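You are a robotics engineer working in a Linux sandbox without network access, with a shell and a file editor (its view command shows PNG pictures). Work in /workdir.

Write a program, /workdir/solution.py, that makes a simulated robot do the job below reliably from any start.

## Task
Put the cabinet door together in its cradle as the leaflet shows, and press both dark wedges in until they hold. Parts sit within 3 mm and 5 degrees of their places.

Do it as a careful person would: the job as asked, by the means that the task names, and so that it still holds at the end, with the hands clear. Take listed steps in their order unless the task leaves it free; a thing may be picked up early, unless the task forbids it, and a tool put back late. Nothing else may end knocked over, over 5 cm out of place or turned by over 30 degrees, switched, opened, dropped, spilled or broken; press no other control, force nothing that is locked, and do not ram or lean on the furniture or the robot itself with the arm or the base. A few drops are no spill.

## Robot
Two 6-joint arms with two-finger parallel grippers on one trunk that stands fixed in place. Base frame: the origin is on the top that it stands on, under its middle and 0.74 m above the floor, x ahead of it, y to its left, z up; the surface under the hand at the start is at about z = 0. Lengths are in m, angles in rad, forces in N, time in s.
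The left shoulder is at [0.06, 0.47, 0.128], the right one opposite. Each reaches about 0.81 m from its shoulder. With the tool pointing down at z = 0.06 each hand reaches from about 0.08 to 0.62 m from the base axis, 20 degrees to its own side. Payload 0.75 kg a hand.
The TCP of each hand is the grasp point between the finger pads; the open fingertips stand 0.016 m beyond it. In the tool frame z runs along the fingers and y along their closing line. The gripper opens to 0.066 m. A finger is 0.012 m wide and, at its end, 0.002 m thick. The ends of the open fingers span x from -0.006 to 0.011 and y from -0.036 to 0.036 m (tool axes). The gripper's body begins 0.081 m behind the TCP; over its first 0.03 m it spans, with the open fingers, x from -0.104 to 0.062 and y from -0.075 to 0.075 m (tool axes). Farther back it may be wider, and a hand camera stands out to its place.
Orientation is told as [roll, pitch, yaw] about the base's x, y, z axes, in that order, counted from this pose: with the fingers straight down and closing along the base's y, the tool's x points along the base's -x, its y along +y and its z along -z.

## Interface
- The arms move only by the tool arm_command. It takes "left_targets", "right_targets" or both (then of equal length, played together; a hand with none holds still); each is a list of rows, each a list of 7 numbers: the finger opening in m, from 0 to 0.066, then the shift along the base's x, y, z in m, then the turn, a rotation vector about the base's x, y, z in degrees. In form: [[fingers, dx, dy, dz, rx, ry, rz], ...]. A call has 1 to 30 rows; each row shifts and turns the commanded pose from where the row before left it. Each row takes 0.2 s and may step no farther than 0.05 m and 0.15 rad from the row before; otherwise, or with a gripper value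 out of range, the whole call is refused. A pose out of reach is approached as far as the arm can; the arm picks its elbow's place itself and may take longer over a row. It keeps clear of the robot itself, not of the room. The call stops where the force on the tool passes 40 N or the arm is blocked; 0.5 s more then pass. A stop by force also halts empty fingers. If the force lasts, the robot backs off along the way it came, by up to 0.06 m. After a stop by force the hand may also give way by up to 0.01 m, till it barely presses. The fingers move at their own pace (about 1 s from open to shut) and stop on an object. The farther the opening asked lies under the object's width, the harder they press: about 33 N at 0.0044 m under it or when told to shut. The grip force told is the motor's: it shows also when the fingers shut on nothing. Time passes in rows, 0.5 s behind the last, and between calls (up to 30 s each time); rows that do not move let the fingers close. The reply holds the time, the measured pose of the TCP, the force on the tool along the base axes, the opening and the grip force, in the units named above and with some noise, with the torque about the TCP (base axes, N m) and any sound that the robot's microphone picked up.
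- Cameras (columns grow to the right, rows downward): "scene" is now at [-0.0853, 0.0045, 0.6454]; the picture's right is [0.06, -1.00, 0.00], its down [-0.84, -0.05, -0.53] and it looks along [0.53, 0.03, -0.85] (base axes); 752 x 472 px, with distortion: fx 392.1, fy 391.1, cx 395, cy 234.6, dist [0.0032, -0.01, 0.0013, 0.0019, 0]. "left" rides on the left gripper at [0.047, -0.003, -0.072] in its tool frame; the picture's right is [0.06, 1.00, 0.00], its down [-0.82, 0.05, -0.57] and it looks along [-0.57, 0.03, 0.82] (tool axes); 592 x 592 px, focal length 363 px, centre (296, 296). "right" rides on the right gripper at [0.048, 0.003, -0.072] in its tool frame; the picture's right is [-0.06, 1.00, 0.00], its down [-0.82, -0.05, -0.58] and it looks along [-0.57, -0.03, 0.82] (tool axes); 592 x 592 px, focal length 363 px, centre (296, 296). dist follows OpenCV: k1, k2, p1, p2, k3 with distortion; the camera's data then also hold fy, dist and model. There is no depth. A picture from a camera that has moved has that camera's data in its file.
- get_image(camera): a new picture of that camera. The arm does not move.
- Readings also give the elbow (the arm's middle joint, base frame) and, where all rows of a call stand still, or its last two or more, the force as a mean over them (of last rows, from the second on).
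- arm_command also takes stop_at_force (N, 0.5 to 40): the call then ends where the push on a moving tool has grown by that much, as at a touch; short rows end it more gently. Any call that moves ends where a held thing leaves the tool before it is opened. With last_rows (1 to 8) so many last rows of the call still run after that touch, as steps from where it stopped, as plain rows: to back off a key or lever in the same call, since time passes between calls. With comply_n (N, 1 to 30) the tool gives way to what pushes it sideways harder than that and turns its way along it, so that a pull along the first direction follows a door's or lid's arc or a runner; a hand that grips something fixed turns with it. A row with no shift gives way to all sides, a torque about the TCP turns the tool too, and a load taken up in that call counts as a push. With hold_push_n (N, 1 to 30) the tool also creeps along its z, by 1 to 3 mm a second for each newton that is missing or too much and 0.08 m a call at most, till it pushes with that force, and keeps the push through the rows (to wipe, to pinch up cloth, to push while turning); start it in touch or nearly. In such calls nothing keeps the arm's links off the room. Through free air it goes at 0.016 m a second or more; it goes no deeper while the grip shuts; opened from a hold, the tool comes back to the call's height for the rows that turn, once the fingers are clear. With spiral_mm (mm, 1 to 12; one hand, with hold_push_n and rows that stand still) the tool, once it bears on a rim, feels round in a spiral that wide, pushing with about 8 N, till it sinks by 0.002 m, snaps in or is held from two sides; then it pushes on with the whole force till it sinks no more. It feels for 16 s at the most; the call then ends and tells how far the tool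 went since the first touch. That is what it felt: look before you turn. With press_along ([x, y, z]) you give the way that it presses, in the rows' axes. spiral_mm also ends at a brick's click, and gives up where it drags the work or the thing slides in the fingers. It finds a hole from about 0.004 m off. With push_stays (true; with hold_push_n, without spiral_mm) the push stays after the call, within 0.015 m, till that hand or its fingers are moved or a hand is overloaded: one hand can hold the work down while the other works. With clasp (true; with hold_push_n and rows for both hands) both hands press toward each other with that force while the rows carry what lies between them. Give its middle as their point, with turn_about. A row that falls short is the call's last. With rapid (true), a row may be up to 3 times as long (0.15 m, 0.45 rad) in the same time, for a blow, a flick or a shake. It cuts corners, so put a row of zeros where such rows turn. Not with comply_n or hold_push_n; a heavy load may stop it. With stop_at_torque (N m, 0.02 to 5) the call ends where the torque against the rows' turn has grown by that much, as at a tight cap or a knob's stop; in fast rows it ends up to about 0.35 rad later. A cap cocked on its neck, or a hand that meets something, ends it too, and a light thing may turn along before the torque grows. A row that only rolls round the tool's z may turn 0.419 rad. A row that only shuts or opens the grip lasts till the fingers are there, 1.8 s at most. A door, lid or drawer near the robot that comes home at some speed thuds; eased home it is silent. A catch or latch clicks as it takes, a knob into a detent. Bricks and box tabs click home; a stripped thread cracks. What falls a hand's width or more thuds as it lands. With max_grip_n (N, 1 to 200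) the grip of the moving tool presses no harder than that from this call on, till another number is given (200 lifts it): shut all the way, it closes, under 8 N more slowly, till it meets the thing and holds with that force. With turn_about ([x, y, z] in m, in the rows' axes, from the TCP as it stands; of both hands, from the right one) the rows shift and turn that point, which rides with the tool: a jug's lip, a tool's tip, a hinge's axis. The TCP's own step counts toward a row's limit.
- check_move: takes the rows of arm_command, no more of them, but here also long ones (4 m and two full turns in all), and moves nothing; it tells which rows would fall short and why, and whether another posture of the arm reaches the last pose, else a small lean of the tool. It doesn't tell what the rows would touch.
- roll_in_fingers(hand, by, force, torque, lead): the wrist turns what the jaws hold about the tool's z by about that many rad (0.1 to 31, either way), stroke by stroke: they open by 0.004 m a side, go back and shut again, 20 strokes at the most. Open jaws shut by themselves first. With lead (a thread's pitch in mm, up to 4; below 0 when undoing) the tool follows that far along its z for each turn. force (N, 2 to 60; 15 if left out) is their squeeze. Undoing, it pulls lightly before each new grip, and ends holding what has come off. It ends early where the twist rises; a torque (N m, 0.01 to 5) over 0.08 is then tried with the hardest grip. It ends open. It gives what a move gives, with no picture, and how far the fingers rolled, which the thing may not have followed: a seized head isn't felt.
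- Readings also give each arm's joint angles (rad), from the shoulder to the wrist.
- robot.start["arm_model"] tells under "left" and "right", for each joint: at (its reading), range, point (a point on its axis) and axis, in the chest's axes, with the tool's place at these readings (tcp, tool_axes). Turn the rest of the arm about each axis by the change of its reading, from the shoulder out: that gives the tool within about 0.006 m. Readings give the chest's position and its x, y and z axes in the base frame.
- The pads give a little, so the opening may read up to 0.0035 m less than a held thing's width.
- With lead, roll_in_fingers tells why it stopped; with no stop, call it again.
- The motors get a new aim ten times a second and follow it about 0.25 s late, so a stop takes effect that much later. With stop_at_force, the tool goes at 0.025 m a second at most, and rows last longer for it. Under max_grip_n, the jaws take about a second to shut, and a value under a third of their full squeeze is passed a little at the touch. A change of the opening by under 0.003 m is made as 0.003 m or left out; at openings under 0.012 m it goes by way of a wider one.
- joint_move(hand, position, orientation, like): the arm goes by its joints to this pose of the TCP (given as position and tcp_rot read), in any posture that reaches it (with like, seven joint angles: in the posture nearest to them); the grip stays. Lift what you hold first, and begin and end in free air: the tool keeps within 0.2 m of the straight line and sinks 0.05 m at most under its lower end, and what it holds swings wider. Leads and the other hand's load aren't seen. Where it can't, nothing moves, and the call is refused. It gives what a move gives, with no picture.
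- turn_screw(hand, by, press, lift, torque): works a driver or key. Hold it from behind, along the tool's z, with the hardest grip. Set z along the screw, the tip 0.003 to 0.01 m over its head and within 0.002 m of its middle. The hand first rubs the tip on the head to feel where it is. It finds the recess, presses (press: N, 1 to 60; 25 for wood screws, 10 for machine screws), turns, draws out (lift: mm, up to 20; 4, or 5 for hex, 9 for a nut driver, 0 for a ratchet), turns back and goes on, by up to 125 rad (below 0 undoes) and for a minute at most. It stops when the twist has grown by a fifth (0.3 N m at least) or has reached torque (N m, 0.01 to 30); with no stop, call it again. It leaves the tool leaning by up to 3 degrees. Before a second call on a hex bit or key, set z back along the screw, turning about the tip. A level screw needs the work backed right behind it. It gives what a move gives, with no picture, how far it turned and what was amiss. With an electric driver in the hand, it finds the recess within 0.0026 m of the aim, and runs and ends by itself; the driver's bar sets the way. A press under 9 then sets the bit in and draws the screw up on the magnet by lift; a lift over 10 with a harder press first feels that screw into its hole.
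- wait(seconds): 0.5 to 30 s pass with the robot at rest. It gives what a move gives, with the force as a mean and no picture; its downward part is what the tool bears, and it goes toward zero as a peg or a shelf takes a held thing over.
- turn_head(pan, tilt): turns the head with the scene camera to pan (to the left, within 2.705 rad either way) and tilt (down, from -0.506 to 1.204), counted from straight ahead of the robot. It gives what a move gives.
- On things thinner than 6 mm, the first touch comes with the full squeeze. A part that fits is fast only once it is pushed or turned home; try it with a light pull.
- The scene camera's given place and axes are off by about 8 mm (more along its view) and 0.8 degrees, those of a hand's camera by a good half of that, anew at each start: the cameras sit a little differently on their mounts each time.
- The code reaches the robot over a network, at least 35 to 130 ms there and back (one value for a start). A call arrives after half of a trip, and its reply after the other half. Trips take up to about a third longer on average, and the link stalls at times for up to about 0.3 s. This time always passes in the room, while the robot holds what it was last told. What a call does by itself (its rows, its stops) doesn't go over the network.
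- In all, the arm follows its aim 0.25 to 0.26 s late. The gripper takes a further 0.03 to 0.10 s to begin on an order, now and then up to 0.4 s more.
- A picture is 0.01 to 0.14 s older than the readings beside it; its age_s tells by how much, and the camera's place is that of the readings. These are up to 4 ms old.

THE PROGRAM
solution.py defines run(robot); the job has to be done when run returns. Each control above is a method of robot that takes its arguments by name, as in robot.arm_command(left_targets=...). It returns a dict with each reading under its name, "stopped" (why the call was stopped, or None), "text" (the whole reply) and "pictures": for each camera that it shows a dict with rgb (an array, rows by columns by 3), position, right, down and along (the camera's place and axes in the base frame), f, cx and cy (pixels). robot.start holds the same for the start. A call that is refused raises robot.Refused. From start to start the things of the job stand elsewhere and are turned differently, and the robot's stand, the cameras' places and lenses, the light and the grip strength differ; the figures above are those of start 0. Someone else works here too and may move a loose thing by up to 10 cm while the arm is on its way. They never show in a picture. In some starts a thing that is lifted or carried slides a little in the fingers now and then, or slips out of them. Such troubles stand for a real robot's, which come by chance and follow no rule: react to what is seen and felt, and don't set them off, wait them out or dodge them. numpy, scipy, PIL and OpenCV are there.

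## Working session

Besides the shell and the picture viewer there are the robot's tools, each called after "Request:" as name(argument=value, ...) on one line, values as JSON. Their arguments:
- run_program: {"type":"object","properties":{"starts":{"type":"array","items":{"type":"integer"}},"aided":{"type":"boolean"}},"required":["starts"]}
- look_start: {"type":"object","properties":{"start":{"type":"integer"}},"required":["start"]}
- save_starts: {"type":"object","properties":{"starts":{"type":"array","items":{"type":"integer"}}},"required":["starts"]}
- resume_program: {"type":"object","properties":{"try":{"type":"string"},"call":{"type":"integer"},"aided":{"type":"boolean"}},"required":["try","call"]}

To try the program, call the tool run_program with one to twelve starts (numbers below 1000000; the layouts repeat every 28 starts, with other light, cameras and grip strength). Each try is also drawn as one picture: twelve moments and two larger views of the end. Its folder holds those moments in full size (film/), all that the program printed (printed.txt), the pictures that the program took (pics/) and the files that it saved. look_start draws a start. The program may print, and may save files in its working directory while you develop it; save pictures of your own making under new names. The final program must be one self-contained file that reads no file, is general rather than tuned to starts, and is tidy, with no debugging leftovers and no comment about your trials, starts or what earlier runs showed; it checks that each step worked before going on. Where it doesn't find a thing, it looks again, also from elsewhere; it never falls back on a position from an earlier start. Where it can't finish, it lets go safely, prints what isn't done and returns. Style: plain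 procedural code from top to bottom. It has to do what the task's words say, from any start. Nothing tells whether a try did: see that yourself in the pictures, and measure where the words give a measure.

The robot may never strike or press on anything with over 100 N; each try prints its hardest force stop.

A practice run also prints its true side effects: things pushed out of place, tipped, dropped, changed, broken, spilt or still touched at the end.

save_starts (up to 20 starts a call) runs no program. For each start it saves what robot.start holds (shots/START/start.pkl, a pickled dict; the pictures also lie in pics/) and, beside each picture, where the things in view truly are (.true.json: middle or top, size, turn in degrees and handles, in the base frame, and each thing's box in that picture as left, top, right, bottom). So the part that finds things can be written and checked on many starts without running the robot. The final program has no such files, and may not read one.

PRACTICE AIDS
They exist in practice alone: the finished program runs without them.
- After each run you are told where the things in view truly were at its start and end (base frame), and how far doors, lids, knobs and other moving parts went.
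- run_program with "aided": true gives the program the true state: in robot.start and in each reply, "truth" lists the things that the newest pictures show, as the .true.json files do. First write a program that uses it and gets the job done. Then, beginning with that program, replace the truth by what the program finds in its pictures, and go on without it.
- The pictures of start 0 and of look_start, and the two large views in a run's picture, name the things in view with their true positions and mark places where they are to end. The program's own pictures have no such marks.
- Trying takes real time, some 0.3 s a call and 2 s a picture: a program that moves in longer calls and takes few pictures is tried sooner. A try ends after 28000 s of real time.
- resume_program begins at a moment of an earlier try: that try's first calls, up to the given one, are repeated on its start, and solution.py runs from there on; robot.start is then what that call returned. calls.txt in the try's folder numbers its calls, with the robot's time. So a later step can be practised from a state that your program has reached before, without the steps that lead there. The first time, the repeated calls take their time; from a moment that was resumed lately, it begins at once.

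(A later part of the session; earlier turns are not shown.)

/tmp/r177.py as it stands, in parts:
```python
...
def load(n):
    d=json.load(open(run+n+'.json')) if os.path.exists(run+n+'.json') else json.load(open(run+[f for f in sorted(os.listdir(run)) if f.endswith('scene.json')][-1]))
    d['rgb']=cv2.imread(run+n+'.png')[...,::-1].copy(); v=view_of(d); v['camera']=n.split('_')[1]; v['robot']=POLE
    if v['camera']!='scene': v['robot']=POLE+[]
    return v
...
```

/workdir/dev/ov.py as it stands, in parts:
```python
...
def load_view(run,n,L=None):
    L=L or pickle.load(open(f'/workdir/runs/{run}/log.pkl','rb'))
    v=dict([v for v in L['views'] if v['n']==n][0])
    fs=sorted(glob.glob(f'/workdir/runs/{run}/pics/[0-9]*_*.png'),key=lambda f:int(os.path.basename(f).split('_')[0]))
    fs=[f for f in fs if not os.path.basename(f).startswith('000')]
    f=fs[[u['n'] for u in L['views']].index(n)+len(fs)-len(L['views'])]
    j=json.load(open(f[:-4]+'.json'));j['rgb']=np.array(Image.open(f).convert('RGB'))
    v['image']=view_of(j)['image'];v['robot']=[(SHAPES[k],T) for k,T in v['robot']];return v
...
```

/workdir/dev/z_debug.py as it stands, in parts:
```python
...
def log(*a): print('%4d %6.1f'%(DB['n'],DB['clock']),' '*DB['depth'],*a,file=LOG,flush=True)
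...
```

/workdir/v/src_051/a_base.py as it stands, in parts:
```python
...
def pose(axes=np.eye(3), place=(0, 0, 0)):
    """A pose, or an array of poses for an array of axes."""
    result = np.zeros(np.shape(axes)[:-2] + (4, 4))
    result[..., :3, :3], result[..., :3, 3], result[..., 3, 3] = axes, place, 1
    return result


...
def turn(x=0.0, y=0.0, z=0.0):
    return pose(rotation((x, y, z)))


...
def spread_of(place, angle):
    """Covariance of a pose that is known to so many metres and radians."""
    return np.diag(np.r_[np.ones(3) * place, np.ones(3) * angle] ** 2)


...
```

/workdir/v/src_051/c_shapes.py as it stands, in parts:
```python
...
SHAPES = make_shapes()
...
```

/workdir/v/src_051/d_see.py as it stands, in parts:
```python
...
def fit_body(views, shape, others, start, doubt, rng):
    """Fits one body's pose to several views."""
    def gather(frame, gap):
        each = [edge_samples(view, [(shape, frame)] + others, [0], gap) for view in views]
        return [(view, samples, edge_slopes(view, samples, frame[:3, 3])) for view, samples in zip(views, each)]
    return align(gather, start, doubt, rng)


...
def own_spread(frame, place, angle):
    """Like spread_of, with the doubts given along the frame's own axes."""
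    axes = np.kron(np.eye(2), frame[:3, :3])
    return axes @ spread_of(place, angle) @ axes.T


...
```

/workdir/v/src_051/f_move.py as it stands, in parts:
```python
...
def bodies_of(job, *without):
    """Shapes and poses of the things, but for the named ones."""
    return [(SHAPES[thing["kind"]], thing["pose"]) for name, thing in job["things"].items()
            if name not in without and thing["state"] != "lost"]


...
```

```bash
cd /workdir && cat src/i_job.py; cat dev/t262.py dev/ov.py dev/lg.sh
```

```text
# ---------------------------------------------------------------- putting parts in

def plan_put(job, arm):
    """The best seat for the part as it is held now, or None."""
    kind = job["things"][arm["held"]]["kind"]
    flips = np.array(SYMMETRIES[kind])
    plans = []
    for seat in seats_for(job, kind):
        index, joints, cost = seat_holds(job, arm, arm["held"], seat, flips @ inverse(arm["grip"]), arm["width"])
        plans += [{"cost": cost[k], "seat": seat, "flip": flips[index[k]], "joints": joints[k]}
                  for k in range(len(index))]
    return min(plans, key=lambda plan: plan["cost"] + 3 * length(plan["seat"][:3, 3] - SHOULDER[arm["hand"]])
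               * (kind == "wedge"), default=None)


def watch(job, arm, name, frame, points, keep_off, earlier=()):
    """Takes the free hand to where its camera best adds to the scene camera and earlier views in placing a part."""
    body, others, marks = (SHAPES[job["things"][name]["kind"]], frame), bodies_of(job, name), jig_points(job)
    scene = {**job["scene lens"], "pose": job["scene"][0], "robot": arm_bodies(job["arms"][OTHER[arm["hand"]]])}
    known = np.linalg.inv(spread_of(0.003, 0.03)) + sum(sharpness(view, body, others) for view in (scene, *earlier)) / 4
    points = apply(frame, points)
    carries = np.array([carried_to(frame[:3, 3], point)[:3] for point in points])

    def liking(view, joints):
        doubt = carries @ np.linalg.inv(known + sharpness(view, body, others)) @ np.swapaxes(carries, 1, 2)
        blur = np.einsum("nii,i->", doubt, [1, 1, 0.2]) / len(points) + 0.0002 ** 2
        return 0.5 * showing(view, marks, bodies_of(job)).mean() - 0.6 * np.log(blur)

    around = np.vstack([points + offset for offset in job["rng"].normal(size=(16, 3)) * [0.006, 0.008, 0.006]])
    for near in 0.4 * np.ptp(around, axis=0).max() + np.array([0.13, 0.22, 0.33]):
        views = look_at(job, arm, around + [0, 0, 0.012], (near, near + 0.11), liking, [name], keep_off)
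        if views:
            break
    return views


def tips_of(thing):
    """How far each of the part's leading points is from its place in the door, along the seat's axes."""
    tips = np.array(FITS[thing["kind"]]["tips"])
    return apply(inverse(thing["seat"]) @ thing["pose"], tips) - tips


def height_of(thing):
    return tips_of(thing)[:, 2]


def astray(thing):
    return np.abs(tips_of(thing)[:, :2]).max()


def line_up(job, arm, watcher, rim):
    """Brings the held part's leading points just over a rim that they have to pass."""
    thing = job["things"][arm["held"]]
    fit = FITS[thing["kind"]]
    for _ in range(4):
        if hand_room(job, arm, fit["release"], arm["width"]) < -0.001:
            raise RuntimeError(f"the {thing['kind']} has turned too far in the hand")
        settle(job, arm, thing["seat"] @ shift(z=rim + 0.004) @ inverse(arm["grip"]),
               apply(arm["grip"], fit["tips"]), (1, 1, 0.3))
        before = tips_of(thing)
        measure_held(job, arm, pictures(job, watcher["hand"], "scene"))
        if np.abs(before - tips_of(thing)).max() < 0.001:
            return


def wiggle(job, arm, thing, height, radius):
    """Moves the part round in small circles while it bears lightly on what has stopped it."""
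    twist = radius / PITCH if thing["kind"] == "upper stile" else 0
    circles = [shift(radius * np.cos(angle) * (not twist or angle < 7), radius * np.sin(angle), height)
               @ turn(z=twist * np.cos(angle) * (angle > 7)) for angle in np.arange(17) * np.pi / 4]
    follow(job, arm, thing["seat"] @ np.array([*circles, shift(z=height)]) @ inverse(arm["grip"]))


def lower(job, arm, thing, stop, radius):
    """Lowers the lined-up part to this height. Where it catches or is turned aside, it ends after a wiggle."""
    fit = FITS[thing["kind"]]
    height, stalls = height_of(thing).mean(), 0
    while height > stop + 0.001 and stalls < 3:
        near_rim = any(-0.006 < height - rim < 0.012 for rim in fit["rims"])
        aim = max(height - (0.005 if near_rim else 0.01), stop - 0.002)
        edge_toward(job, arm, thing["seat"] @ shift(z=aim) @ inverse(arm["grip"]), apply(arm["grip"], fit["tips"]),
                    (1, 1, 0.7), False)
        if height - height_of(thing).mean() < 0.3 * (height - aim) or astray(thing) > 0.004:
            if height > stop + 0.003:
                return wiggle(job, arm, thing, max(aim, height - 0.007), radius)
            stalls += 1
        height = height_of(thing).mean()


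def pass_rim(job, arm, watcher, rim):
    """Takes a panel just past a rim. A corner that catches turns it in the hand; then it is lifted and set aside."""
    thing = job["things"][arm["held"]]
    for _ in range(5):
        lower(job, arm, thing, rim - 0.004, 0.0017)
        measure_held(job, arm, pictures(job, watcher["hand"], "scene"))
        heights = height_of(thing)
        if heights.max() < rim - 0.001:
            return True
        line_up(job, arm, watcher, max(rim, heights.max()))
        arm["grip"] = arm["grip"] @ shift(y=np.clip(0.3 * (heights[1] - heights[0]), -0.0008, 0.0008))
    return False


def ease_in(job, arm, watcher):
    """Lowers the part to where it is checked, and looks at it after each catch. Gives True if it is in its slot."""
    thing = job["things"][arm["held"]]
    check, rims = FITS[thing["kind"]]["check"], FITS[thing["kind"]]["rims"]
    if thing["kind"] == "panel" and not all(pass_rim(job, arm, watcher, rim) for rim in rims[:2]):
        return False
    for radius in (0.0017, 0.0023, 0.0029, 0.0029, 0.0017):
        lower(job, arm, thing, check, radius)
        measure_held(job, arm, pictures(job, watcher["hand"], "scene"))
        if length(difference(thing["pose"], thing["seat"])[3:]) > 0.12 or astray(thing) > 0.008:
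            break
        if height_of(thing).max() < check + 0.005:
            return True
        if height_of(thing).min() > rims[0] - 0.0015:
            line_up(job, arm, watcher, rims[0])
    return False


def hand_room(job, arm, height, opening):
    """The clearance that the arm would have with its part at this height over the seat."""
    tool = job["things"][arm["held"]]["seat"] @ shift(z=height) @ inverse(arm["grip"])
    joints = nearby_posture(arm, tool)
    return room_for(arm, joints, bodies_of(job, arm["held"]), opening)[0] if np.isfinite(joints).all() else -1


def lowest_free(job, arm):
    """How low the held part can be taken before the hand comes too near the door."""
    height = FITS[job["things"][arm["held"]]["kind"]]["release"]
    while height > 0.005 and hand_room(job, arm, height - 0.002, arm["width"] + SLACK) > 0.003:
        height -= 0.002
    return height


def draw_out(job, arm):
    """Lifts the held part straight up if it stands in the door."""
    thing = job["things"][arm["held"]]
    corners = np.vstack(SHAPES[thing["kind"]]["solids"])
    for seat in seats_for(job, thing["kind"]):
        height = apply(thing["pose"], corners)[:, 2].min() - apply(seat, corners)[:, 2].min()
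        rise = FITS[thing["kind"]]["rims"][0] + HOVER - height
        if length(thing["pose"][:2, 3] - seat[:2, 3]) < 0.02 and 0.008 < rise < 0.2:
            steer(job, arm, shift(z=rise) @ tool_of(arm))


def put(job, arm, plan):
    """Lines the held part up over its seat, lowers it in and lets go."""
    name, watcher = arm["held"], job["arms"][OTHER[arm["hand"]]]
    thing, seat = job["things"][name], plan["seat"]
    fit = FITS[thing["kind"]]
    arm["grip"] = arm["grip"] @ plan["flip"]
    thing["seat"] = seat
    park(job, watcher)
    travel(job, arm, plan["joints"][-1])
    swept, views = [body for at in plan["joints"] for body in arm_bodies(arm, at)], []
    for _ in range(3):
        planned = thing["pose"]
        views = watch(job, watcher, name, planned, fit["tips"], swept, views)
        measure_held(job, arm, pictures(job, arm["hand"]), views + pictures(job, "scene"))
        check_unmoved(thing, planned, inverse(arm["grip"]), 2)
        line_up(job, arm, watcher, fit["rims"][0])
        if ease_in(job, arm, watcher):
            break
        draw_out(job, arm)
    else:
        arm["failed"].append(seat @ shift(z=fit["release"]) @ inverse(arm["grip"]))
        raise RuntimeError(f"the {thing['kind']} doesn't go in")
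    thing["pose"] = seat @ shift(z=height_of(thing).mean())
    arm["grip"] = inverse(tool_of(arm)) @ thing["pose"]
    lower(job, arm, thing, lowest_free(job, arm), 0.0012)
    arm["held"] = None
    thing.update(state="placed", pushes=0, puts=thing["puts"] + 1, pose=seat @ shift(z=height_of(thing).mean() / 2))
    set_fingers(job, arm, widest(arm, plan["joints"][:2], arm["width"], bodies_of(job, name)))
    back_off(job, arm)
    check_placed(job, name, pictures(job, *HANDS, "scene"))


def check_placed(job, name, views):
    """Measures how high a part stands in the door. One that has left its slot counts as loose again."""
    thing = job["things"][name]
    thing["pose"] = thing["seat"] @ shift(z=max(height_of(thing).mean(), 0))
    doubt = own_spread(thing["seat"], np.array([0.0005, 0.0007, 0.003]), np.array([0.015, 0.005, 0.005]))
    if refit(job, name, [[view for view in views if view.get("fitted")]], doubt) < 1:
        thing["misses"] += 1
        lose(job, name)
    if not in_slot(thing):
        thing["state"] = "loose"
        raise RuntimeError(f"the {thing['kind']} stands askew")


def push_home(job, name):
    """Presses on the top of a placed part, on the side that stands higher, with the shut fingertips."""
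    thing = job["things"][name]
    fit = FITS[thing["kind"]]
    side = np.sign(fit["tips"][height_of(thing).argmax()][1])
    top = np.r_[0, fit["push"][0] * side, SHAPES[thing["kind"]]["high"][2]]
    thing["pushes"] += 1
    plan = cheapest(touches(job, name, pose(thing["seat"][:3, :3], apply(thing["pose"], top)), np.zeros(3), STEEP))
    if not plan:
        raise RuntimeError(f"the {thing['kind']} can't be reached from above")
    arm, watcher = plan["arm"], job["arms"][OTHER[plan["arm"]["hand"]]]
    park(job, watcher)
    set_fingers(job, arm, 0)
    travel(job, arm, plan["joints"][0])
    swept = [body for at in plan["joints"] for body in arm_bodies(arm, at)]
    views = watch(job, watcher, name, thing["pose"], [top], swept)
    check_placed(job, name, views + pictures(job, arm["hand"], "scene"))
    touch, job["pressed"] = pose(thing["seat"][:3, :3], apply(thing["pose"], top)) @ plan["tool"], thing
    try:
        feel_down(job, arm, touch, height_of(thing).max() + 0.003)
        for share in (0.5, 0.7, 0.9, 1, 1, 0.3):
            if thing["kind"] == "wedge" and not thing["fast"]:
                top[1] -= 0.0008        # it only snaps fast if its head doesn't lean outward
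            press(job, arm, thing["seat"] @ shift(*top) @ plan["tool"], fit["push"][1] * share)
    finally:
        steer(job, arm, shift(z=BACK_OFF) @ touch)
    if not thing["fast"]:
        thing["pose"] = shift(z=-height_of(thing).mean() / 2) @ thing["pose"]
        check_placed(job, name, pictures(job, *HANDS, "scene"))


def seated(thing):
    """Whether the part is down in its seat, and a wedge also has snapped fast."""
    if thing["state"] != "placed" or thing["kind"] == "wedge":
        return thing["state"] == "placed" and thing["fast"] and height_of(thing).max() < 0.0035
    return height_of(thing).mean() < 0.0025 and height_of(thing).max() < 0.0035


# ---------------------------------------------------------------- the job

STEPS = [["rail 1", "rail 2", "rail 3"], ["panel 1", "panel 2"], ["upper stile"], ["wedge 1", "wedge 2"]]
PUSHES = 2              # on a part that stands proud, before it is taken out and put in anew
ROUNDS = 80             # of work on the door, of which about 22 are needed if nothing goes wrong
PATIENCE = 12           # how often the same trouble may come in a row


def lying_on(job, name):
    """The loose things that would be lifted along with this one."""
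    thing = job["things"][name]
    points = apply(thing["pose"], SHAPES[thing["kind"]]["points"])
    lifted = np.vstack([points + [0, 0, lift] for lift in (0.008, 0.02, 0.035)])
    return [other for other, loose in job["things"].items()
            if other != name and loose["state"] == "loose" and loose["pose"][2, 3] > thing["pose"][2, 3] - 0.005
            and loose["kind"] in RAILS and within(SHAPES["rail"], apply(inverse(loose["pose"]), lifted), -0.002).any()]


def hemmed_in(job, name):
    """Whether the growing door would keep the hands from taking this part well."""
    thing = job["things"][name]
    tools, widths, costs = GRASPS[thing["kind"]]
    around, least = bodies_of(job, *(other for other in LOOSE if other != "leaflet")), []
    for bodies in (around, around + door_to_come(job, thing["kind"])):
        found = [holds(arm, thing["pose"] @ tools, widths + SLACK, lift_for(thing), bodies)
                 for arm in job["arms"].values()]
        least.append(min((cost + costs[index]).min(initial=9) for index, _, cost in found))
    return least[1] > least[0] + 0.4


def in_the_way(job):
    """Whether the upper stile should be moved aside now, before the door grows beside it."""
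    stile = job["things"]["upper stile"]
    return stile["moves"] < 2 and not lying_on(job, "upper stile") and hemmed_in(job, "upper stile")


def take_one(job, names):
    """Picks up one of the named parts: the uppermost first, and before others one that the door would hem in."""
    things = job["things"]
    order = sorted(names, key=lambda name: 0.01 * things[name]["misses"] + len(lying_on(job, name))
                   - things[name]["pose"][2, 3] - 0.03 * (things[name]["kind"] in RAILS and hemmed_in(job, name)))
    for name in order:
        if things[name]["kind"] == "wedge" and (things[name]["tumbled"] or things[name]["misses"] > 1):
            read_taper(job, name)
        lying = things[name]["pose"][2, 3] < 0.025
        plan = not (lying and things[name]["misses"] > 2) and plan_pick(job, name)
        if plan:
            return pick(job, name, plan)
        plan = things[name]["kind"] == "wedge" and plan_tweeze(job, name)
        if plan:
            pick(job, name, plan)
            things[name]["tumbled"] = True
            return set_down(job, plan["arm"])
        plan = things[name]["misses"] < 5 and plan_scoop(job, name)
        if plan:
            return scoop(job, name, plan)
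    drag(job, min(order, key=lambda name: things[name]["moves"] // 2))


def deliver(job, arm):
    """Puts the held part into the door, after handing it over where this hold won't do."""
    name, thing = arm["held"], job["things"][arm["held"]]
    thing["tries"] += 1
    if thing["tries"] > 7:
        let_go(job, arm)
    draw_out(job, arm)
    if thing["tries"] > 4:
        thing.update(kind=LOOSE.get(name, thing["kind"]), tumbled=True)
        return set_down(job, arm)
    if thing["kind"] == "rail" or (thing["kind"] == "upper stile" and thing["tumbled"]):
        read_grooves(job, arm)
    for _ in range(5):
        taker = job["arms"][OTHER[arm["hand"]]]
        plan = plan_put(job, arm)
        if plan and plan["cost"] < HAND_OVER:
            return put(job, arm, plan)
        better = plan_hand_over(job, arm, good_grasps(job, taker, name))
        if plan and not better:
            return put(job, arm, plan)
        if not better and thing["kind"] != "wedge":
            better = plan_hand_over(job, arm, GRASPS[thing["kind"]])
        if not better:
            break
        hand_over(job, arm, better)
        arm = taker
    set_down(job, arm)
    raise RuntimeError(f"no hold was found with which the {thing['kind']} can be put in")


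def plan_relay(job, name, waiting):
    """How to take a wedge on from its slot to the other one, where the next wedge would be hard to bring."""
    thing = job["things"][name]
    if thing["kind"] != "wedge" or thing["pushes"] or not waiting:
        return None
    taken, free, stock = (frame[:3, 3] for frame in (thing["seat"], seats_for(job, "wedge")[0],
                                                     job["things"][waiting[0]]["pose"]))
    if length(free - stock) < length(taken - stock):
        return None
    onward = plan_pick(job, name, hands=[min(HANDS, key=lambda hand: length(SHOULDER[hand] - free))])
    direct = plan_pick(job, waiting[0])
    return onward if onward and not (direct and direct["cost"] < onward["cost"] + 0.4) else None


def unfinished(thing):
    """Whether there is still something to be tried with this part."""
    tried_all = thing["state"] == "placed" and thing["pushes"] >= PUSHES and thing["puts"] >= 4
    return not (seated(thing) or thing["fast"] or tried_all)


def build_door(job):
    """Does the next thing toward the finished door. Gives True once there is nothing more to do."""
    things = job["things"]
    holder = next((arm for arm in job["arms"].values() if arm["held"]), None)
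    if not holder and any(thing["state"] == "lost" for thing in things.values()):
        check_loose(job)
    step = next((names for names in STEPS if any(unfinished(things[name]) for name in names)), [])
    proud = [name for name in step if things[name]["state"] == "placed" and unfinished(things[name])]
    waiting = [name for name in step if things[name]["state"] != "placed"]
    if holder and holder["held"] not in step:
        set_down(job, holder)
    elif holder:
        deliver(job, holder)
    elif proud and things[proud[0]]["pushes"] >= PUSHES:
        things[proud[0]]["state"] = "loose"
    elif proud:
        relay = plan_relay(job, proud[0], waiting)
        if relay:
            park(job, job["arms"][OTHER[relay["arm"]["hand"]]])
            pick(job, proud[0], relay)
        else:
            push_home(job, proud[0])
    elif waiting:
        if check_loose(job):
            return False
        aside = things["upper stile"]["state"] == "loose" and "upper stile" not in step and in_the_way(job)
        plan = aside and plan_pick(job, "upper stile", onward=False)
        if plan:
            pick(job, "upper stile", plan)
        else:
            take_one(job, waiting)
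    return not (holder or step) and not check_loose(job)


def clear_hands(job):
    for arm in job["arms"].values():
        if arm["held"]:
            draw_out(job, arm)
            set_down(job, arm)
    for arm in job["arms"].values():
        park(job, arm)
    return True


def recover(job):
    """Opens fingers that have shut on something by chance, measures a held part after a knock, bends a stiff arm."""
    for arm in job["arms"].values():
        if not arm["held"] and arm["opening"] == 0 and arm["width"] > 0.003:
            set_fingers(job, arm, arm["width"] + 0.012)
        if arm.pop("knocked", False) and arm["held"]:
            measure_held(job, arm, *singly(job, "scene", arm["hand"]))
        if arm["joints"][2] < 0.35:
            bend_elbow(job, arm)


def persist(job, step, most):
    """Repeats a step until it tells that its work is done. Gives up if one trouble comes again and again."""
    troubles = []
    for _ in range(most):
        try:
            recover(job)
            if step(job):
                return True
            troubles = []
        except RuntimeError as trouble:
            print(f"Trouble: {trouble}.")
            troubles.append(str(trouble))
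            if troubles[-PATIENCE:].count(troubles[-1]) == PATIENCE:
                break
    return False


def run(robot):
    job = begin(robot)
    if persist(job, find_jig, 5) and persist(job, survey, 5):
        persist(job, build_door, ROUNDS)
    clear = persist(job, clear_hands, 5)
    missing = [name for name in sum(STEPS, []) if name not in job["things"] or not seated(job["things"][name])]
    print(f"Not done: {', '.join(missing)}." if missing else "The door is together and both wedges hold.")
    if not clear:
        print("Not done: taking the hands clear.")
src=open('/workdir/dev/ov.py').read().split("if __name__")[0];exec(src)
run='050_start262';L=pickle.load(open(f'/workdir/runs/{run}/log.pkl','rb'))
for n in [v['n'] for v in L['views'] if v['camera']=='right' and v['n']<150][::2]:
    v=load_view(run,n,L);job={'things':v['things']};names=fixtures(job)
    own=v['robot'][8:11];v['robot']=v['robot'][:8]+v['robot'][11:];v['own hand']=[(s,inverse(v['pose'])@T) for s,T in own]
    fixed,others=[(SHAPES[k],job['things'][k]['pose']) for k in names],bodies_of(job,*names)
    r=fit_camera(v,fixed,others,v['pose'],spread_of(.012,.04),np.random.default_rng(0));print(n,v['own hand'][2][1][:3,3],round(r['support'],2),r['count'],(difference(r['pose'],v['pose'])*1000).round())
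# overlay: python dev/ov.py RUN thing n1 n2 ... [-z scale] : crops round the thing with edge samples
exec(open('/workdir/dev/lib.py').read())
from PIL import Image
def load_view(run,n,L=None):
    L=L or pickle.load(open(f'/workdir/runs/{run}/log.pkl','rb'))
    v=dict([v for v in L['views'] if v['n']==n][0])
    fs=sorted(glob.glob(f'/workdir/runs/{run}/pics/[0-9]*_*.png'),key=lambda f:int(os.path.basename(f).split('_')[0]))
    fs=[f for f in fs if not os.path.basename(f).startswith('000')]
    f=fs[[u['n'] for u in L['views']].index(n)+len(fs)-len(L['views'])]
    j=json.load(open(f[:-4]+'.json'));j['rgb']=np.array(Image.open(f).convert('RGB'))
    v['image']=view_of(j)['image'];v['robot']=[(SHAPES[k],T) for k,T in v['robot']];return v
if __name__=='__main__':
    run,name=sys.argv[1:3];ims=[];L=pickle.load(open(f'/workdir/runs/{run}/log.pkl','rb'))
    for n in [int(a) for a in sys.argv[3:] if a[0]!='-']:
        v=load_view(run,n,L);job={'things':v['things']}
        if name=='all': im=dots(v,bodies_of(job),range(len(bodies_of(job))));ims.append(im);continue
        t=v['things'][name];B=[(SHAPES[t['kind']],t['pose'])]+bodies_of(job,name)
        px,d=project(v,apply(t['pose'],B[0][0]['points']));px=np.clip(px[d>.02],0,v['size']-1)
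        c=(px.min(0)+px.max(0))/2;r=max(np.ptp(px,axis=0).max()/2+15,40);s=240/r
        S=max(1,int(np.ceil(s)));im=dots(v,B,[0],S) if '-raw' not in sys.argv else cv2.resize(np.clip(v['image'],0,255).astype(np.uint8),None,fx=S,fy=S,interpolation=cv2.INTER_CUBIC)
        im=cv2.warpAffine(im,np.array([[s/S,0,240-s*c[0]],[0,s/S,240-s*c[1]]]),(480,480));ims.append(im)
    grid(ims,min(len(ims),3))
#!/bin/bash
# lg.sh RUN from to [all]
f=/workdir/runs/$1/log.txt
if [ -n "$4" ]; then awk -v a=$2 -v b=$3 '$1>=a && $1<=b' $f | cut -c1-210; else awk -v a=${2:-0} -v b=${3:-99999} '$1>=a && $1<=b' $f | grep -vE "^ *[0-9]+ +[0-9.]+ +(steer|snap|edge|settle|groove_c|close_on|deliver|check_placed|lower|REFUSED|-> [0-9.]+$)" | sed -E 's/^ *([0-9]+) +[0-9.]+ +/\1 /' | cut -c1-200; fi
```

```bash
cd /workdir && dev/lg.sh 051_start272 660 900 | head -120; sed -n 280,322p src/h_carry.py; grep -n "panel" src/c_shapes.py src/e_plan.py src/g_find.py src/d_see.py
```

```text
660 put panel 2 left seat [269.32 101.66 116.  ] cost 0.0
663 STOPPED joint_move stopped (left hand): the held thing left the tool; the commanded pose is now the measured one
663 TEXT heard: thud
663 TROUBLE the panel slipped out of the hand
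681 recall panel 2
681 -> placed
693 recall panel 2
693 -> False
693 find 
693 find panel
693 -> score 0.93 s0.80 w0.38 n243 [377.43  12.71  22.15]
693 -> None
695 take_one ['panel 2']
695 scoop panel 2 left clx ap[ 0. -1.  0.] pin[ 0 56 -2] cost 0.6 open 0.066
702 refit panel 2 1 701:s0.89 w0.47 n43 702:s0.70 w0.34 n83 moved [0.3 -0.2 0.7|0.1 0.1 -0.1] seat [108.2 -89.5 -93.2|20.3 101.1 -25.4]
720 refit panel 2 1 719:s0.88 w0.67 n57 720:s0.86 w0.39 n41 moved [6.4 -3.1 -3.5|3.9 2.1 -7.6] seat [107.7 -110.4 -13.3|54.3 91.5 -8.0]
720 hand_over to right clx ap[ 0. -0. -1.] pin[0 0 0]
726 refit panel 2 1 725:s0.48 w0.23 n26 726:s0.60 w0.36 n72 moved [1.9 17.3 -51.0|-21.8 0.2 -5.5] seat [99.2 -221.4 138.1|-4.9 -8.9 -20.1]
726 TROUBLE the panel has shifted
726 hand_over to right clx ap[0. 1. 0.] pin[0 0 0]
730 refit panel 2 0 729:s0.52 w0.28 n39 730:s0.45 w0.35 n93 moved [0.0 0.0 0.0|0.0 0.0 0.0] seat [80.9 -189.4 195.8|-8.6 23.0 -19.8]
735 refit panel 2 0 735:s0.62 w0.40 n87 moved [0.0 0.0 0.0|0.0 0.0 0.0] seat [80.5 -188.4 196.8|-8.7 23.1 -19.9]
745 -> width 0.0156
750 refit panel 2 1 749:s0.48 w0.33 n96 750:s0.74 w0.38 n74 moved [-4.1 -0.5 -9.2|1.5 0.8 -1.3] seat [77.8 -187.8 186.5|-7.3 25.2 -21.2]
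754 hand_over to left clx ap[-0.  -0.3  1. ] pin[  0  10 -14]
760 refit panel 2 1 759:s0.81 w0.37 n24 760:s0.58 w0.44 n75 moved [0.1 -0.1 0.7|0.8 -0.7 0.3] seat [37.3 -246.9 180.9|12.9 145.6 -37.8]
766 refit panel 2 1 766:s0.77 w0.56 n103 moved [9.2 4.4 -17.2|-1.8 -0.1 -0.9] seat [46.3 -243.1 163.4|13.6 144.9 -40.5]
776 -> width 0.0152
781 refit panel 2 1 780:s0.65 w0.51 n46 781:s0.57 w0.41 n66 moved [-4.3 -12.5 5.4|2.2 0.2 1.1] seat [43.1 -255.8 167.4|12.9 145.5 -37.4]
784 hand_over to right clx ap[ 0. -0. -1.] pin[0 0 0]
790 refit panel 2 1 789:s0.93 w0.56 n39 790:s0.68 w0.35 n125 moved [-16.3 9.0 34.8|2.2 2.2 3.9] seat [-92.2 -53.1 306.6|120.8 1.5 -14.6]
790 TROUBLE the panel has shifted
790 put panel 2 left seat [269.32 101.66 116.  ] cost 0.5
802 refit panel 2 1 800:s0.41 w0.19 n24 798:s0.60 w0.25 n151 moved [-22.4 -23.7 -7.5|0.9 -1.5 -4.5] seat [-23.3 -21.7 176.9|1.0 -1.6 -4.3]
802 TROUBLE the panel has shifted
802 hand_over to right clx ap[ 0.   1.  -0.3] pin[0 0 0]
811 refit panel 2 1 810:s0.65 w0.55 n28 811:s0.67 w0.39 n66 moved [0.4 -3.6 -7.6|1.2 -3.7 4.0] seat [-53.1 -145.9 154.8|-27.6 -10.2 -3.4]
816 refit panel 2 1 816:s0.80 w0.56 n88 moved [0.0 -3.9 -4.6|0.3 3.0 -3.2] seat [-53.5 -149.7 148.4|-27.5 -6.4 -5.8]
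826 -> width 0.0156
831 refit panel 2 1 830:s0.66 w0.36 n41 831:s0.59 w0.35 n68 moved [-0.2 -1.1 -0.8|-0.8 -0.1 -0.7] seat [-54.0 -150.0 146.5|-28.7 -6.7 -5.8]
834 hand_over to left clx ap[-0.  -0.3  1. ] pin[  0   0 -28]
840 refit panel 2 1 839:s0.65 w0.42 n74 840:s0.81 w0.46 n34 moved [0.2 -1.6 -1.9|4.7 2.3 2.1] seat [-75.4 -214.8 181.4|-8.0 123.3 -78.6]
847 refit panel 2 1 847:s0.76 w0.54 n96 moved [3.4 -3.6 -3.8|-1.0 -1.1 -0.6] seat [-72.6 -218.6 177.7|-6.9 121.9 -79.7]
857 -> width 0.0156
862 refit panel 2 1 861:s0.85 w0.51 n62 862:s0.44 w0.46 n31 moved [0.5 3.5 -1.8|1.4 0.6 0.6] seat [-72.8 -216.2 177.1|-8.2 122.9 -77.8]
865 put panel 2 left seat [269.32 101.66 116.  ] cost 0.0
880 refit panel 2 1 878:s0.68 w0.49 n81 876:s0.36 w0.24 n193 moved [-1.4 0.0 -4.8|0.3 -0.3 0.2] seat [-2.3 1.3 178.0|0.5 -0.2 0.3]
888 refit panel 2 0 887:s0.39 w0.25 n193 moved [0.0 0.0 0.0|0.0 0.0 0.0] seat [-1.1 -0.3 177.0|0.3 -0.3 0.3]
888 pass_rim 0.173
893 refit panel 2 1 892:s0.62 w0.27 n177 moved [0.9 -2.7 11.2|-5.2 0.7 -0.1] seat [0.5 -2.5 179.7|-5.0 0.2 -0.2]
    measure_held(job, arm, *singly(job, "scene", arm["hand"]))


def hand_over(job, giver, plan):
    taker, name = plan["arm"], giver["held"]
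    thing, backed_off = job["things"][name], plan["joints"][0]
    park(job, taker)
    travel(job, giver, plan["giving"])
    set_fingers(job, taker, plan["width"] + 0.016)
    planned = thing["pose"]
    measure_held(job, giver, *singly(job, giver["hand"], "scene"))
    check_unmoved(thing, planned, plan["grasp"])
    in_line = postures(taker["hand"], thing["pose"] @ plan["grasp"] @ shift(z=-BACK_OFF), taker["errors"])
    travel(job, taker, next((joints for joints in in_line if np.abs(joints - backed_off).max() < 0.3), backed_off))
    measure_held(job, giver, *singly(job, taker["hand"]))
    taker["failed"].append(plan["grasp"])
    close_on(job, name, plan)
    taker["failed"].pop()
    giver["held"] = None
    taker.update(held=name, grip=inverse(plan["grasp"]))
    if thing["kind"] == "wedge":
        feel_taper(taker)
    set_fingers(job, giver, giver["width"] + 0.012)
    back_off(job, giver)
    measure_held(job, taker, *singly(job, "scene", taker["hand"]))
    park(job, giver)


def door_to_come(job, kind):
    """The parts that will stand in the cradle by the time that this kind of part is wanted."""
    kinds = ("rail", "panel") if kind == "upper stile" else ("rail",)
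    return [(SHAPES[each], seat) for each in kinds for seat in seats_for(job, each)]


def room_round(job, name, frames, margin):
    """For each of these poses of a part, its distance from the other things and the door to come, less the margin."""
    thing = job["things"][name]
    rim = load_balls(SHAPES[thing["kind"]], pose())
    bodies = bodies_of(job, name) + door_to_come(job, thing["kind"]) + POLE + list(map(base_of, job["arms"].values()))
    return gaps_to(bodies, placed_balls(frames[:, :3, :3], frames[:, :3, 3], rim), rim[:, 3] + margin)


def prospect(job, name, frame):
src/c_shapes.py:103:    panel_rack = slotted(75, 55, 0, 49, 61, [-40.3, -23.7, 23.7, 40.3])
src/c_shapes.py:104:    panel = [np.vstack([block(3.4, 56.5, -64, 64), block(0.6, 60.5, -68, 68)]),
src/c_shapes.py:111:        "panel rack": shape_of([solid[:, [1, 0, 2]] for solid in panel_rack], WOOD),
src/c_shapes.py:119:        "panel": shape_of(panel, RED),
src/c_shapes.py:142:# The jig: where its racks are first looked for beside the cradle, and where they hold the panels and wedges.
src/c_shapes.py:144:RACKS = {"rail rack": (0.02, 0.30), "panel rack": (0.05, -0.33), "wedge block": (-0.065, -0.31)}
src/c_shapes.py:146:STOCK = {"panel 1": ("panel rack", (-0.031, 0, 0.074)), "panel 2": ("panel rack", (0.033, 0, 0.074)),
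src/e_plan.py:145:    "panel": [(0, 16, [(0, y, z) for y in (-20, -10, 0, 10, 20) for z in range(-28, 29, 14)])],
src/e_plan.py:151:OFF_CENTRE = {"rail": 6, "panel": 15, "upper stile": 30, "wedge": 6}        # cost for each metre
src/e_plan.py:153:SYMMETRIES = {"rail": HALF_TURNS, "middle rail": HALF_TURNS, "end rail": HALF_TURNS[::2], "panel": HALF_TURNS,
src/g_find.py:28:    """The panels or wedges that belong in this rack, with their poses there."""
```

```bash
cd /workdir && cat src/g_find.py | sed -n 60,228p
```

```text
def find_jig(job):
    """Takes the arms aside and finds the cradle with the scene camera, and the racks if they stand beside it."""
    for arm in job["arms"].values():
        bend = max(0.9 - arm["joints"][2], 0)
        if arm["joints"][1] > PARKED[1]:
            swing(job, arm, arm["joints"] + [0, -0.3 - 0.55 * bend, bend, 0, -0.45 * bend, 0])
    for arm in job["arms"].values():
        park(job, arm)
    for names, (pan, tilt) in itertools.product((JIG, CRADLE), ((0, 1.0), (0.1, 0.92), (-0.1, 1.08), (0, 0.96))):
        call(job, "turn_head", pan=pan, tilt=tilt)
        view, = pictures(job, "scene")
        fits = [fit_jig(job, view, frame, len(names)) for kind in ("cradle", "racks")
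                for frame, _ in likely_poses([view], SHAPES[kind], [], True, 3, job["rng"])]
        support, camera = max(fits, key=lambda fit: fit[0], default=(0, None))
        if support > 0.6:
            break
    else:
        raise RuntimeError("the cradle can't be found")
    told = view["pose"] @ inverse(camera)
    job["jig"] = pose(about(2, np.arctan2(told[1, 0], told[0, 0])), (told[0, 3], told[1, 3], 0))
    view["pose"] = job["jig"] @ camera
    job["scene"] = view["pose"], spread_of(0.001, 0.002)
    things = job["things"] = jig_things(job["jig"])
    for rack in RACKS:
        if rack not in names or gone(job, rack, view):
            for name in (rack, *stock_of(rack, pose())):
                things[name]["state"] = "lost"
    things.update({name: {"kind": kind, "state": "lost"} for name, kind in LOOSE.items()})
    for thing in things.values():
        thing.update(misses=0, moves=0, tries=0, pushes=0, puts=0, fast=False, tumbled=False)
    return True


def jig_points(job):
    """Points on the tops of the cradle and the racks."""
    tops = []
    for name in fixtures(job):
        points = skin_of(job["things"][name])[:10]
        tops.append(np.c_[points[:, :2], np.full(10, SHAPES[name]["high"][2] + 0.001)])
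    return np.vstack(tops)


def survey(job):
    """Calibrates each arm from a number of viewpoints, then finds the loose things in those pictures."""
    views = pictures(job, "scene")
    for arm in job["arms"].values():
        def news(view, joints):
            slope = camera_model(arm, joints)[1]
            unsure = np.linalg.solve(spread_of(0.001, 0.003), slope @ arm["doubt"] @ slope.T)
            return 0.08 * np.linalg.slogdet(np.eye(6) + unsure)[1]

        for attempt in range(14):
            if len(arm["sightings"]) < 6 or attempt < 2:
                views += look_at(job, arm, jig_points(job), (0.36, 0.55), news)
        park(job, arm)
        if len(arm["sightings"]) < 6:
            raise RuntimeError(f"the {arm['hand']} hand's camera doesn't make out the cradle")
    search(job, [view for view in views if view.get("fitted")])
    return True


def in_slot(thing):
    """Whether the part stands in the slot that it was meant for."""
    if "seat" not in thing:
        return False
    change = difference(inverse(thing["seat"]) @ thing["pose"], pose())
    return (length(change[:2]) < 0.006 and -0.004 < change[2] < FITS[thing["kind"]]["rims"][0] - 0.002
            and length(change[3:]) < 0.25)


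def recall(job, name, views):
    """Looks for a lost thing in the slot that it was meant for and where it last stood. Gives True if it is there."""
    thing = job["things"][name]
    shape, others = SHAPES[thing["kind"]], bodies_of(job, name)
    guesses = [thing["pose"]] if "pose" in thing else []
    if "seat" in thing and any(np.allclose(seat, thing["seat"]) for seat in seats_for(job, thing["kind"])):
        guesses = [thing["seat"] @ shift(z=height) for height in (0, *FITS[thing["kind"]]["rims"])] + guesses
    for guess in guesses:
        chosen = clearest([view for view in views if view.get("fitted")], (shape, guess), others, 3)
        found = {"pose": guess, "support": 0}
        for doubt in (spread_of(0.004, 0.03), spread_of(0.001, 0.01)) if chosen else ():
            found = fit_body(chosen, shape, others, found["pose"], doubt, job["rng"])
        there = {**thing, "pose": found["pose"]}
        sunk = "seat" in thing and astray(there) < 0.01 and height_of(there).mean() < -0.004
        adrift = thing["kind"] == "wedge" and not in_slot(there) and not resting(shape, found["pose"][None], others)[0]
        if found["support"] > 0.6 and not sunk and not adrift:
            thing["pose"] = found["pose"]
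            puzzling = thing["kind"] == "wedge" and thing["misses"] > 1
            thing["state"] = "placed" if in_slot(thing) and not puzzling else "loose"
            return True
    return False


def search(job, views):
    """Looks round, from more and more places, until all lost things are found."""
    rng = job["rng"]
    spots = np.c_[rng.uniform(TABLE_AREA[0] + 0.1, TABLE_AREA[1] - 0.08, (60, 2)), np.full(60, 0.01)]
    for attempt in range(14):
        hint = None
        for name, thing in sorted(job["things"].items(), key=lambda item: item[0] != "leaflet"):
            if thing["state"] != "lost" or recall(job, name, views):
                continue
            kind = LOOSE.get(name, thing["kind"])
            shape, card = SHAPES[kind], kind == "leaflet"
            found = find(views, shape, bodies_of(job), rng, card or name in RACKS)
            support, score = (found["support"], found["score"]) if found else (0, 0)
            if support < (0.3 if card else 0.55) or support + score < (0.7 if card else 1.38):
                hint = found and apply(found["pose"], shape["skin"][:40])
                break
            if "pose" in thing and length(found["pose"][:3, 3] - thing["pose"][:3, 3]) > 0.015:
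                thing["misses"] = 0
            thing.update(kind=kind, pose=found["pose"], state="loose")
            thing["tumbled"] |= found["pose"][2, 2] < 0.9
            for part, place in stock_of(name, found["pose"]).items():
                if job["things"][part]["state"] == "lost":
                    job["things"][part]["pose"] = place
        else:
            job["floor"] = 0.0
            return
        job["floor"] = ABOVE_ALL if card else ABOVE_PARTS
        if hint is None or attempt % 3 == 2:
            seen = sum(showing(view, spots, bodies_of(job)) for view in views) + rng.random(len(spots))
            hint = spots[seen.argmin()] + rng.normal(size=(30, 3)) * [0.05, 0.05, 0]
        arm = job["arms"]["left" if hint[:, 1].mean() + rng.normal() * 0.1 > 0 else "right"]
        views = views + look_at(job, arm, hint, (0.22, 0.45), new_angle(views, hint.mean(0)))
        park(job, arm)
    raise RuntimeError(f"the {thing['kind']} can't be found")


def new_angle(views, point):
    """A liking for viewpoints from which the point has not been seen yet."""
    ways = np.array([unit(view["pose"][:3, 3] - point) for view in views])
    return lambda view, joints: min(np.linalg.norm(ways - unit(view["pose"][:3, 3] - point), axis=1).min(), 0.8)


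def lose(job, name):
    job["things"][name]["state"] = "lost"
    raise RuntimeError(f"the {job['things'][name]['kind']} is not where it was")


def check_loose(job):
    """Sees with the scene camera whether the things still are where they were. If not, finds them and gives True."""
    for arm in job["arms"].values():
        park(job, arm)
    view, = pictures(job, "scene")
    for name, thing in job["things"].items():
        if thing["state"] in ("loose", "placed") and thing["kind"] != "wedge" and gone(job, name, view):
            thing["state"] = "lost"
    lost = [thing for thing in job["things"].values() if thing["state"] == "lost"]
    if lost:
        search(job, [view] + look_round(job, lost[0]))
    return bool(lost)


def look_round(job, thing):
    """A picture from each hand of the place round a lost thing."""
    job["floor"] = ABOVE_ALL if thing["kind"] == "leaflet" else ABOVE_PARTS
    around = thing["pose"][:3, 3] * [1, 1, 0] + job["rng"].normal(size=(40, 3)) * [0.08, 0.08, 0]
    if thing["kind"] == "wedge":
        around[::2] = skin_of(thing)[::2]
    views = []
    for arm in job["arms"].values():
        views += look_at(job, arm, around, (0.25, 0.45), lambda view, joints: 0)
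        park(job, arm)
    return views
```

```bash
cd /workdir && export OMP_NUM_THREADS=1 OPENBLAS_NUM_THREADS=1 && cat > dev/tq.py <<'E'
src=open('/workdir/dev/ov.py').read().split("if __name__")[0];exec(src)
run,name,a,b=sys.argv[1],sys.argv[2],int(sys.argv[3]),int(sys.argv[4]);L=pickle.load(open(f'/workdir/runs/{run}/log.pkl','rb'))
rng=np.random.default_rng(0)
for n in [v['n'] for v in L['views'] if a<=v['n']<=b]:
    v=load_view(run,n,L);job={'things':v['things']};t=v['things'][name]
    if t['state']=='lost': continue
    out=[]
    for Q in (pose(),turn(x=np.pi/2)):
        best=None
        for rep in range(2):
            f={'pose':t['pose']@Q}
            for d in (own_spread(f['pose'],np.array([.003,.01,.01]),np.array([.05,.03,.03])),spread_of(.002,.015)):
                f=fit_body([v],SHAPES['panel'],bodies_of(job,name),f['pose'],d,rng)
            if not best or f['support']+f['worth']>best['support']+best['worth']: best=f
        out.append(f"s{best['support']:.2f} w{best['worth']:.2f} n{best['count']:3.0f}")
    print(n,v['camera'],t['state'],' | '.join(out),flush=True)
E
time python dev/tq.py 051_start272 "panel 2" 694 905; sed -n 1,200p src/d_see.py | sed -n 100,200p
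```

```text
695 scene loose s0.89 w0.46 n 43 | s0.72 w0.39 n 40
701 scene loose s0.87 w0.46 n 43 | s0.74 w0.40 n 40
702 left loose s0.70 w0.34 n 83 | s0.32 w0.19 n122
719 left held s0.93 w0.69 n 56 | s0.74 w0.63 n 62
720 scene held s0.84 w0.38 n 41 | s0.61 w0.30 n 43
725 left held s0.60 w0.36 n 78 | s0.61 w0.35 n 76
726 scene held s0.59 w0.35 n 73 | s0.61 w0.43 n 76
729 left held s0.50 w0.29 n 33 | s0.33 w0.27 n 42
730 scene held s0.37 w0.27 n 87 | s0.58 w0.45 n 85
735 right held s0.60 w0.38 n 87 | s0.70 w0.43 n 93
749 scene held s0.32 w0.30 n 82 | s0.54 w0.47 n 77
750 right held s0.74 w0.38 n 73 | s0.23 w0.17 n107
759 right held s0.81 w0.37 n 23 | s0.36 w0.21 n 19
760 scene held s0.55 w0.42 n 73 | s0.66 w0.48 n 68
766 left held s0.77 w0.56 n104 | s0.96 w0.63 n 92
780 scene held s0.64 w0.48 n 44 | s0.59 w0.43 n 48
781 left held s0.52 w0.41 n 64 | s0.59 w0.44 n 61
789 left held s0.41 w0.20 n 26 | s0.48 w0.20 n 22
790 scene held s0.65 w0.34 n124 | s0.47 w0.32 n127
798 right held s0.59 w0.25 n 78 | s0.87 w0.34 n 75
800 left held s0.94 w0.64 n 62 | s0.90 w0.61 n 58
802 scene held s0.61 w0.36 n 64 | s0.78 w0.45 n 65
810 left held s0.91 w0.57 n 64 | s0.91 w0.56 n 61
811 scene held s0.65 w0.38 n 66 | s0.69 w0.43 n 55
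816 right held s0.80 w0.56 n 88 | s0.88 w0.58 n104
830 scene held s0.61 w0.35 n 41 | s0.62 w0.34 n 31
831 right held s0.57 w0.35 n 69 | s0.69 w0.39 n 81
839 right held s0.60 w0.38 n 83 | s0.76 w0.48 n 83
840 scene held s0.81 w0.46 n 33 | s0.82 w0.45 n 36
847 left held s0.75 w0.54 n 96 | s0.90 w0.60 n 94
861 scene held s0.83 w0.50 n 63 | s0.82 w0.48 n 63
862 left held s0.41 w0.46 n 31 | s0.69 w0.55 n 29
876 right held s0.78 w0.29 n 87 | s0.84 w0.44 n 82
878 left held s0.68 w0.49 n 81 | s0.89 w0.61 n 86
880 scene held s0.72 w0.38 n 64 | s0.82 w0.45 n 80
887 right held s0.80 w0.30 n 93 | s0.89 w0.44 n 85
888 scene held s0.72 w0.37 n 64 | s0.84 w0.45 n 79
892 right held s0.85 w0.31 n 96 | s0.95 w0.48 n103
893 scene held s0.64 w0.33 n 64 | s0.87 w0.46 n 76
901 right held s0.81 w0.33 n115 | s0.91 w0.48 n104
902 scene held s0.54 w0.30 n 81 | s0.88 w0.48 n 78
                      np.maximum(looks[2] - redness - glare, redness - looks[3]))


# ---------------------------------------------------------------- fitting edges

def edge_samples(view, bodies, numbers, gap):
    """Points about gap pixels apart on those edges of the numbered bodies that should show."""
    points = np.vstack([apply(bodies[n][1], bodies[n][0]["points"]) for n in numbers])
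    ways = np.vstack([bodies[n][0]["ways"] @ bodies[n][1][:3, :3].T for n in numbers])
    pixels, depth = project(view, points)
    along = (project(view, points + 1e-4 * ways)[0] - pixels) / 1e-4
    scale = np.linalg.norm(along, axis=1)
    kept = np.nonzero(in_frame(view, pixels, depth) & (scale * depth > 0.15 * view["focus"])
                      & (np.arange(len(points)) * 0.618034 % 1 < scale * 0.002 / gap))[0]
    kept = kept[look_through(view, bodies, pixels[kept])[0] > depth[kept] - 4e-4]
    across = along[kept, ::-1] * [1, -1] / scale[kept, None]
    far, sides, normal, _ = look_through(view, bodies, np.vstack([pixels[kept] - 1.3 * across,
                                                                  pixels[kept] + 1.3 * across]))
    far, sides, normal = far.reshape(2, -1), sides.reshape(2, -1), normal.reshape(2, -1, 3)
    light = np.log(LOOKS[sides, 4] * (0.62 + 0.38 * np.maximum(normal[..., 2], -0.5)))
    flat = ((sides[0] == sides[1]) & ((normal[0] * normal[1]).sum(1) > 0.98)
            & (np.abs(far[0] - far[1]) < 0.003 + 0.01 * depth[kept]))
    shows = ~flat & ~((sides == ROBOT) & (far < depth[kept] + 0.003)).any(0)
    step = np.where((sides != UNKNOWN).all(0), light[1] - light[0], 0)
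    return {"points": points[kept][shows], "pixels": pixels[kept][shows], "depth": depth[kept][shows],
            "across": across[shows], "sides": sides[:, shows], "step": step[shows]}


def edge_slopes(view, samples, centre):
    """Pixels that each sample moves across its edge as the body is nudged about centre."""
    ray = (samples["pixels"] - view["centre"]) / view["focus"]
    pull = np.c_[samples["across"], -(samples["across"] * ray).sum(1)] * view["focus"] / samples["depth"][:, None]
    pull = pull @ view["pose"][:3, :3].T
    return np.c_[pull, np.cross(samples["points"] - centre, pull)]


def edges_near(view, samples, reach):
    """Offsets and worths of the likeliest picture edges within reach pixels of each sample."""
    steps = np.arange(-2 * reach - 5, 2 * reach + 6) * 0.5
    line = samples["pixels"][:, None] + steps[:, None] * samples["across"][:, None]
    colours = 0
    for aside in (-1.5, 0, 1.5):
        spots = (line + aside * (samples["across"][:, ::-1] * [-1, 1])[:, None]).astype(np.float32)
        colours = colours + cv2.remap(view["image"], spots[..., 0], spots[..., 1], cv2.INTER_LINEAR,
                                      borderMode=cv2.BORDER_REPLICATE) / 3
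    light = colours.mean(2)
    change = colours[:, 6:-2] - colours[:, 2:-6]
    contrast = np.sqrt((change ** 2).mean(2))
    strength = contrast / (np.maximum(light[:, :-8], light[:, 8:]) * 0.7 + 45)
    worth = strength / (strength + 0.08) * np.clip(strength / 0.04 - 0.5, 0, 1)
    for side, part in zip(samples["sides"], (np.s_[:, :-8], np.s_[:, 8:])):
        wrong = off_colour(view, colours[part], side[:, None]) - 2 / (light[part] + 3)
        worth *= np.clip(1 - wrong / 0.15, 0.05, 1)
    shaded = (samples["sides"][0] == samples["sides"][1]) | (samples["sides"] == WHITE).any(0)
    reverse = (np.abs(samples["step"]) > 0.25)[:, None] & (change.mean(2) * samples["step"][:, None] < 0)
    worth *= np.where(reverse, np.where(shaded, 0.3, 0.7)[:, None], 1)
    before, here, after = contrast[:, :-2], contrast[:, 1:-1], contrast[:, 2:]
    worth = worth[:, 1:-1] * ((here >= before) & (here > after))
    offsets = steps[5:-5] + 0.25 * np.clip((before - after) / np.minimum(before - 2 * here + after, -1e-6), -1, 1)
    best = np.argsort(-worth, axis=1)[:, :3 + reach // 10]
    return np.take_along_axis(offsets, best, 1), np.take_along_axis(worth, best, 1)


def best_change(slopes, offsets, worth, root, reach, rng):
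    """Anneals toward the change, among those that root allows, that puts most samples on edges."""
    moves = (slopes @ root).astype(np.float32)
    steps = np.arange(-2 * reach, 2 * reach + 1, dtype=np.float32) * 0.5
    gaps = (steps[None, None] - offsets.T[..., None].astype(np.float32)) ** 2
    rows = np.arange(len(moves)) * len(steps)
    tries = np.vstack([np.zeros(6), rng.normal(size=(1500, 6)) * rng.uniform(0.5, 1.3, (1500, 1))])
    stiffness = moves.T @ moves / len(moves)
    width = max(np.sqrt(np.trace(stiffness)) / 3, 1.0)
    while True:
        table = (np.exp(gaps * np.float32(-0.5 / width ** 2)) * worth.T[..., None]).max(0).ravel()
        scatter = np.linalg.cholesky(np.linalg.inv(stiffness / (0.6 * width) ** 2 + 4 * np.eye(6)))
        for _ in range(2):
            cells = np.clip((tries.astype(np.float32) @ moves.T * 2 + 2 * reach + 0.5).astype(int), 0, 4 * reach)
            best = tries[np.argsort(0.002 * (tries ** 2).sum(1) - table[cells + rows].mean(1))[:40]]
            tries = np.vstack([best, np.repeat(best, 12, 0)
                               + rng.normal(size=(480, 6)) @ scatter.T * rng.uniform(0.2, 1, (480, 1))])
        if width <= 1:
            return root @ best[0]
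        width = max(width * 0.65, 1.0)


def align(gather, start, doubt, rng):
    """Fits a pose to picture edges. gather(pose, gap) lists (view, samples, slopes) for that pose.

    Gives the pose, the weight of what was seen, and the share of the outline that was found.
    """
    frame, root, prior = start, np.linalg.cholesky(doubt), np.linalg.inv(doubt)
    unseen = {"pose": start, "weight": np.zeros((6, 6)), "support": 0.0, "worth": 0.0, "count": 0}
    for share, width in ((1, 0), (0.35, 0), (0, 2.5), (0, 1.4), (0, 1)):
        seen = [item for item in gather(frame, 8 if share else 3) if len(item[2])]
        if sum(len(item[2]) for item in seen) < 8:
            return unseen
        slopes = np.vstack([item[2] for item in seen])
        blur = np.sqrt(((slopes @ root * share) ** 2).sum(1).mean())
        if share and blur < 1.2:
            continue
        reach = int(min(90, 3 * blur + 5))
real	0m22.458s
user	0m22.289s
sys	0m0.208s
```

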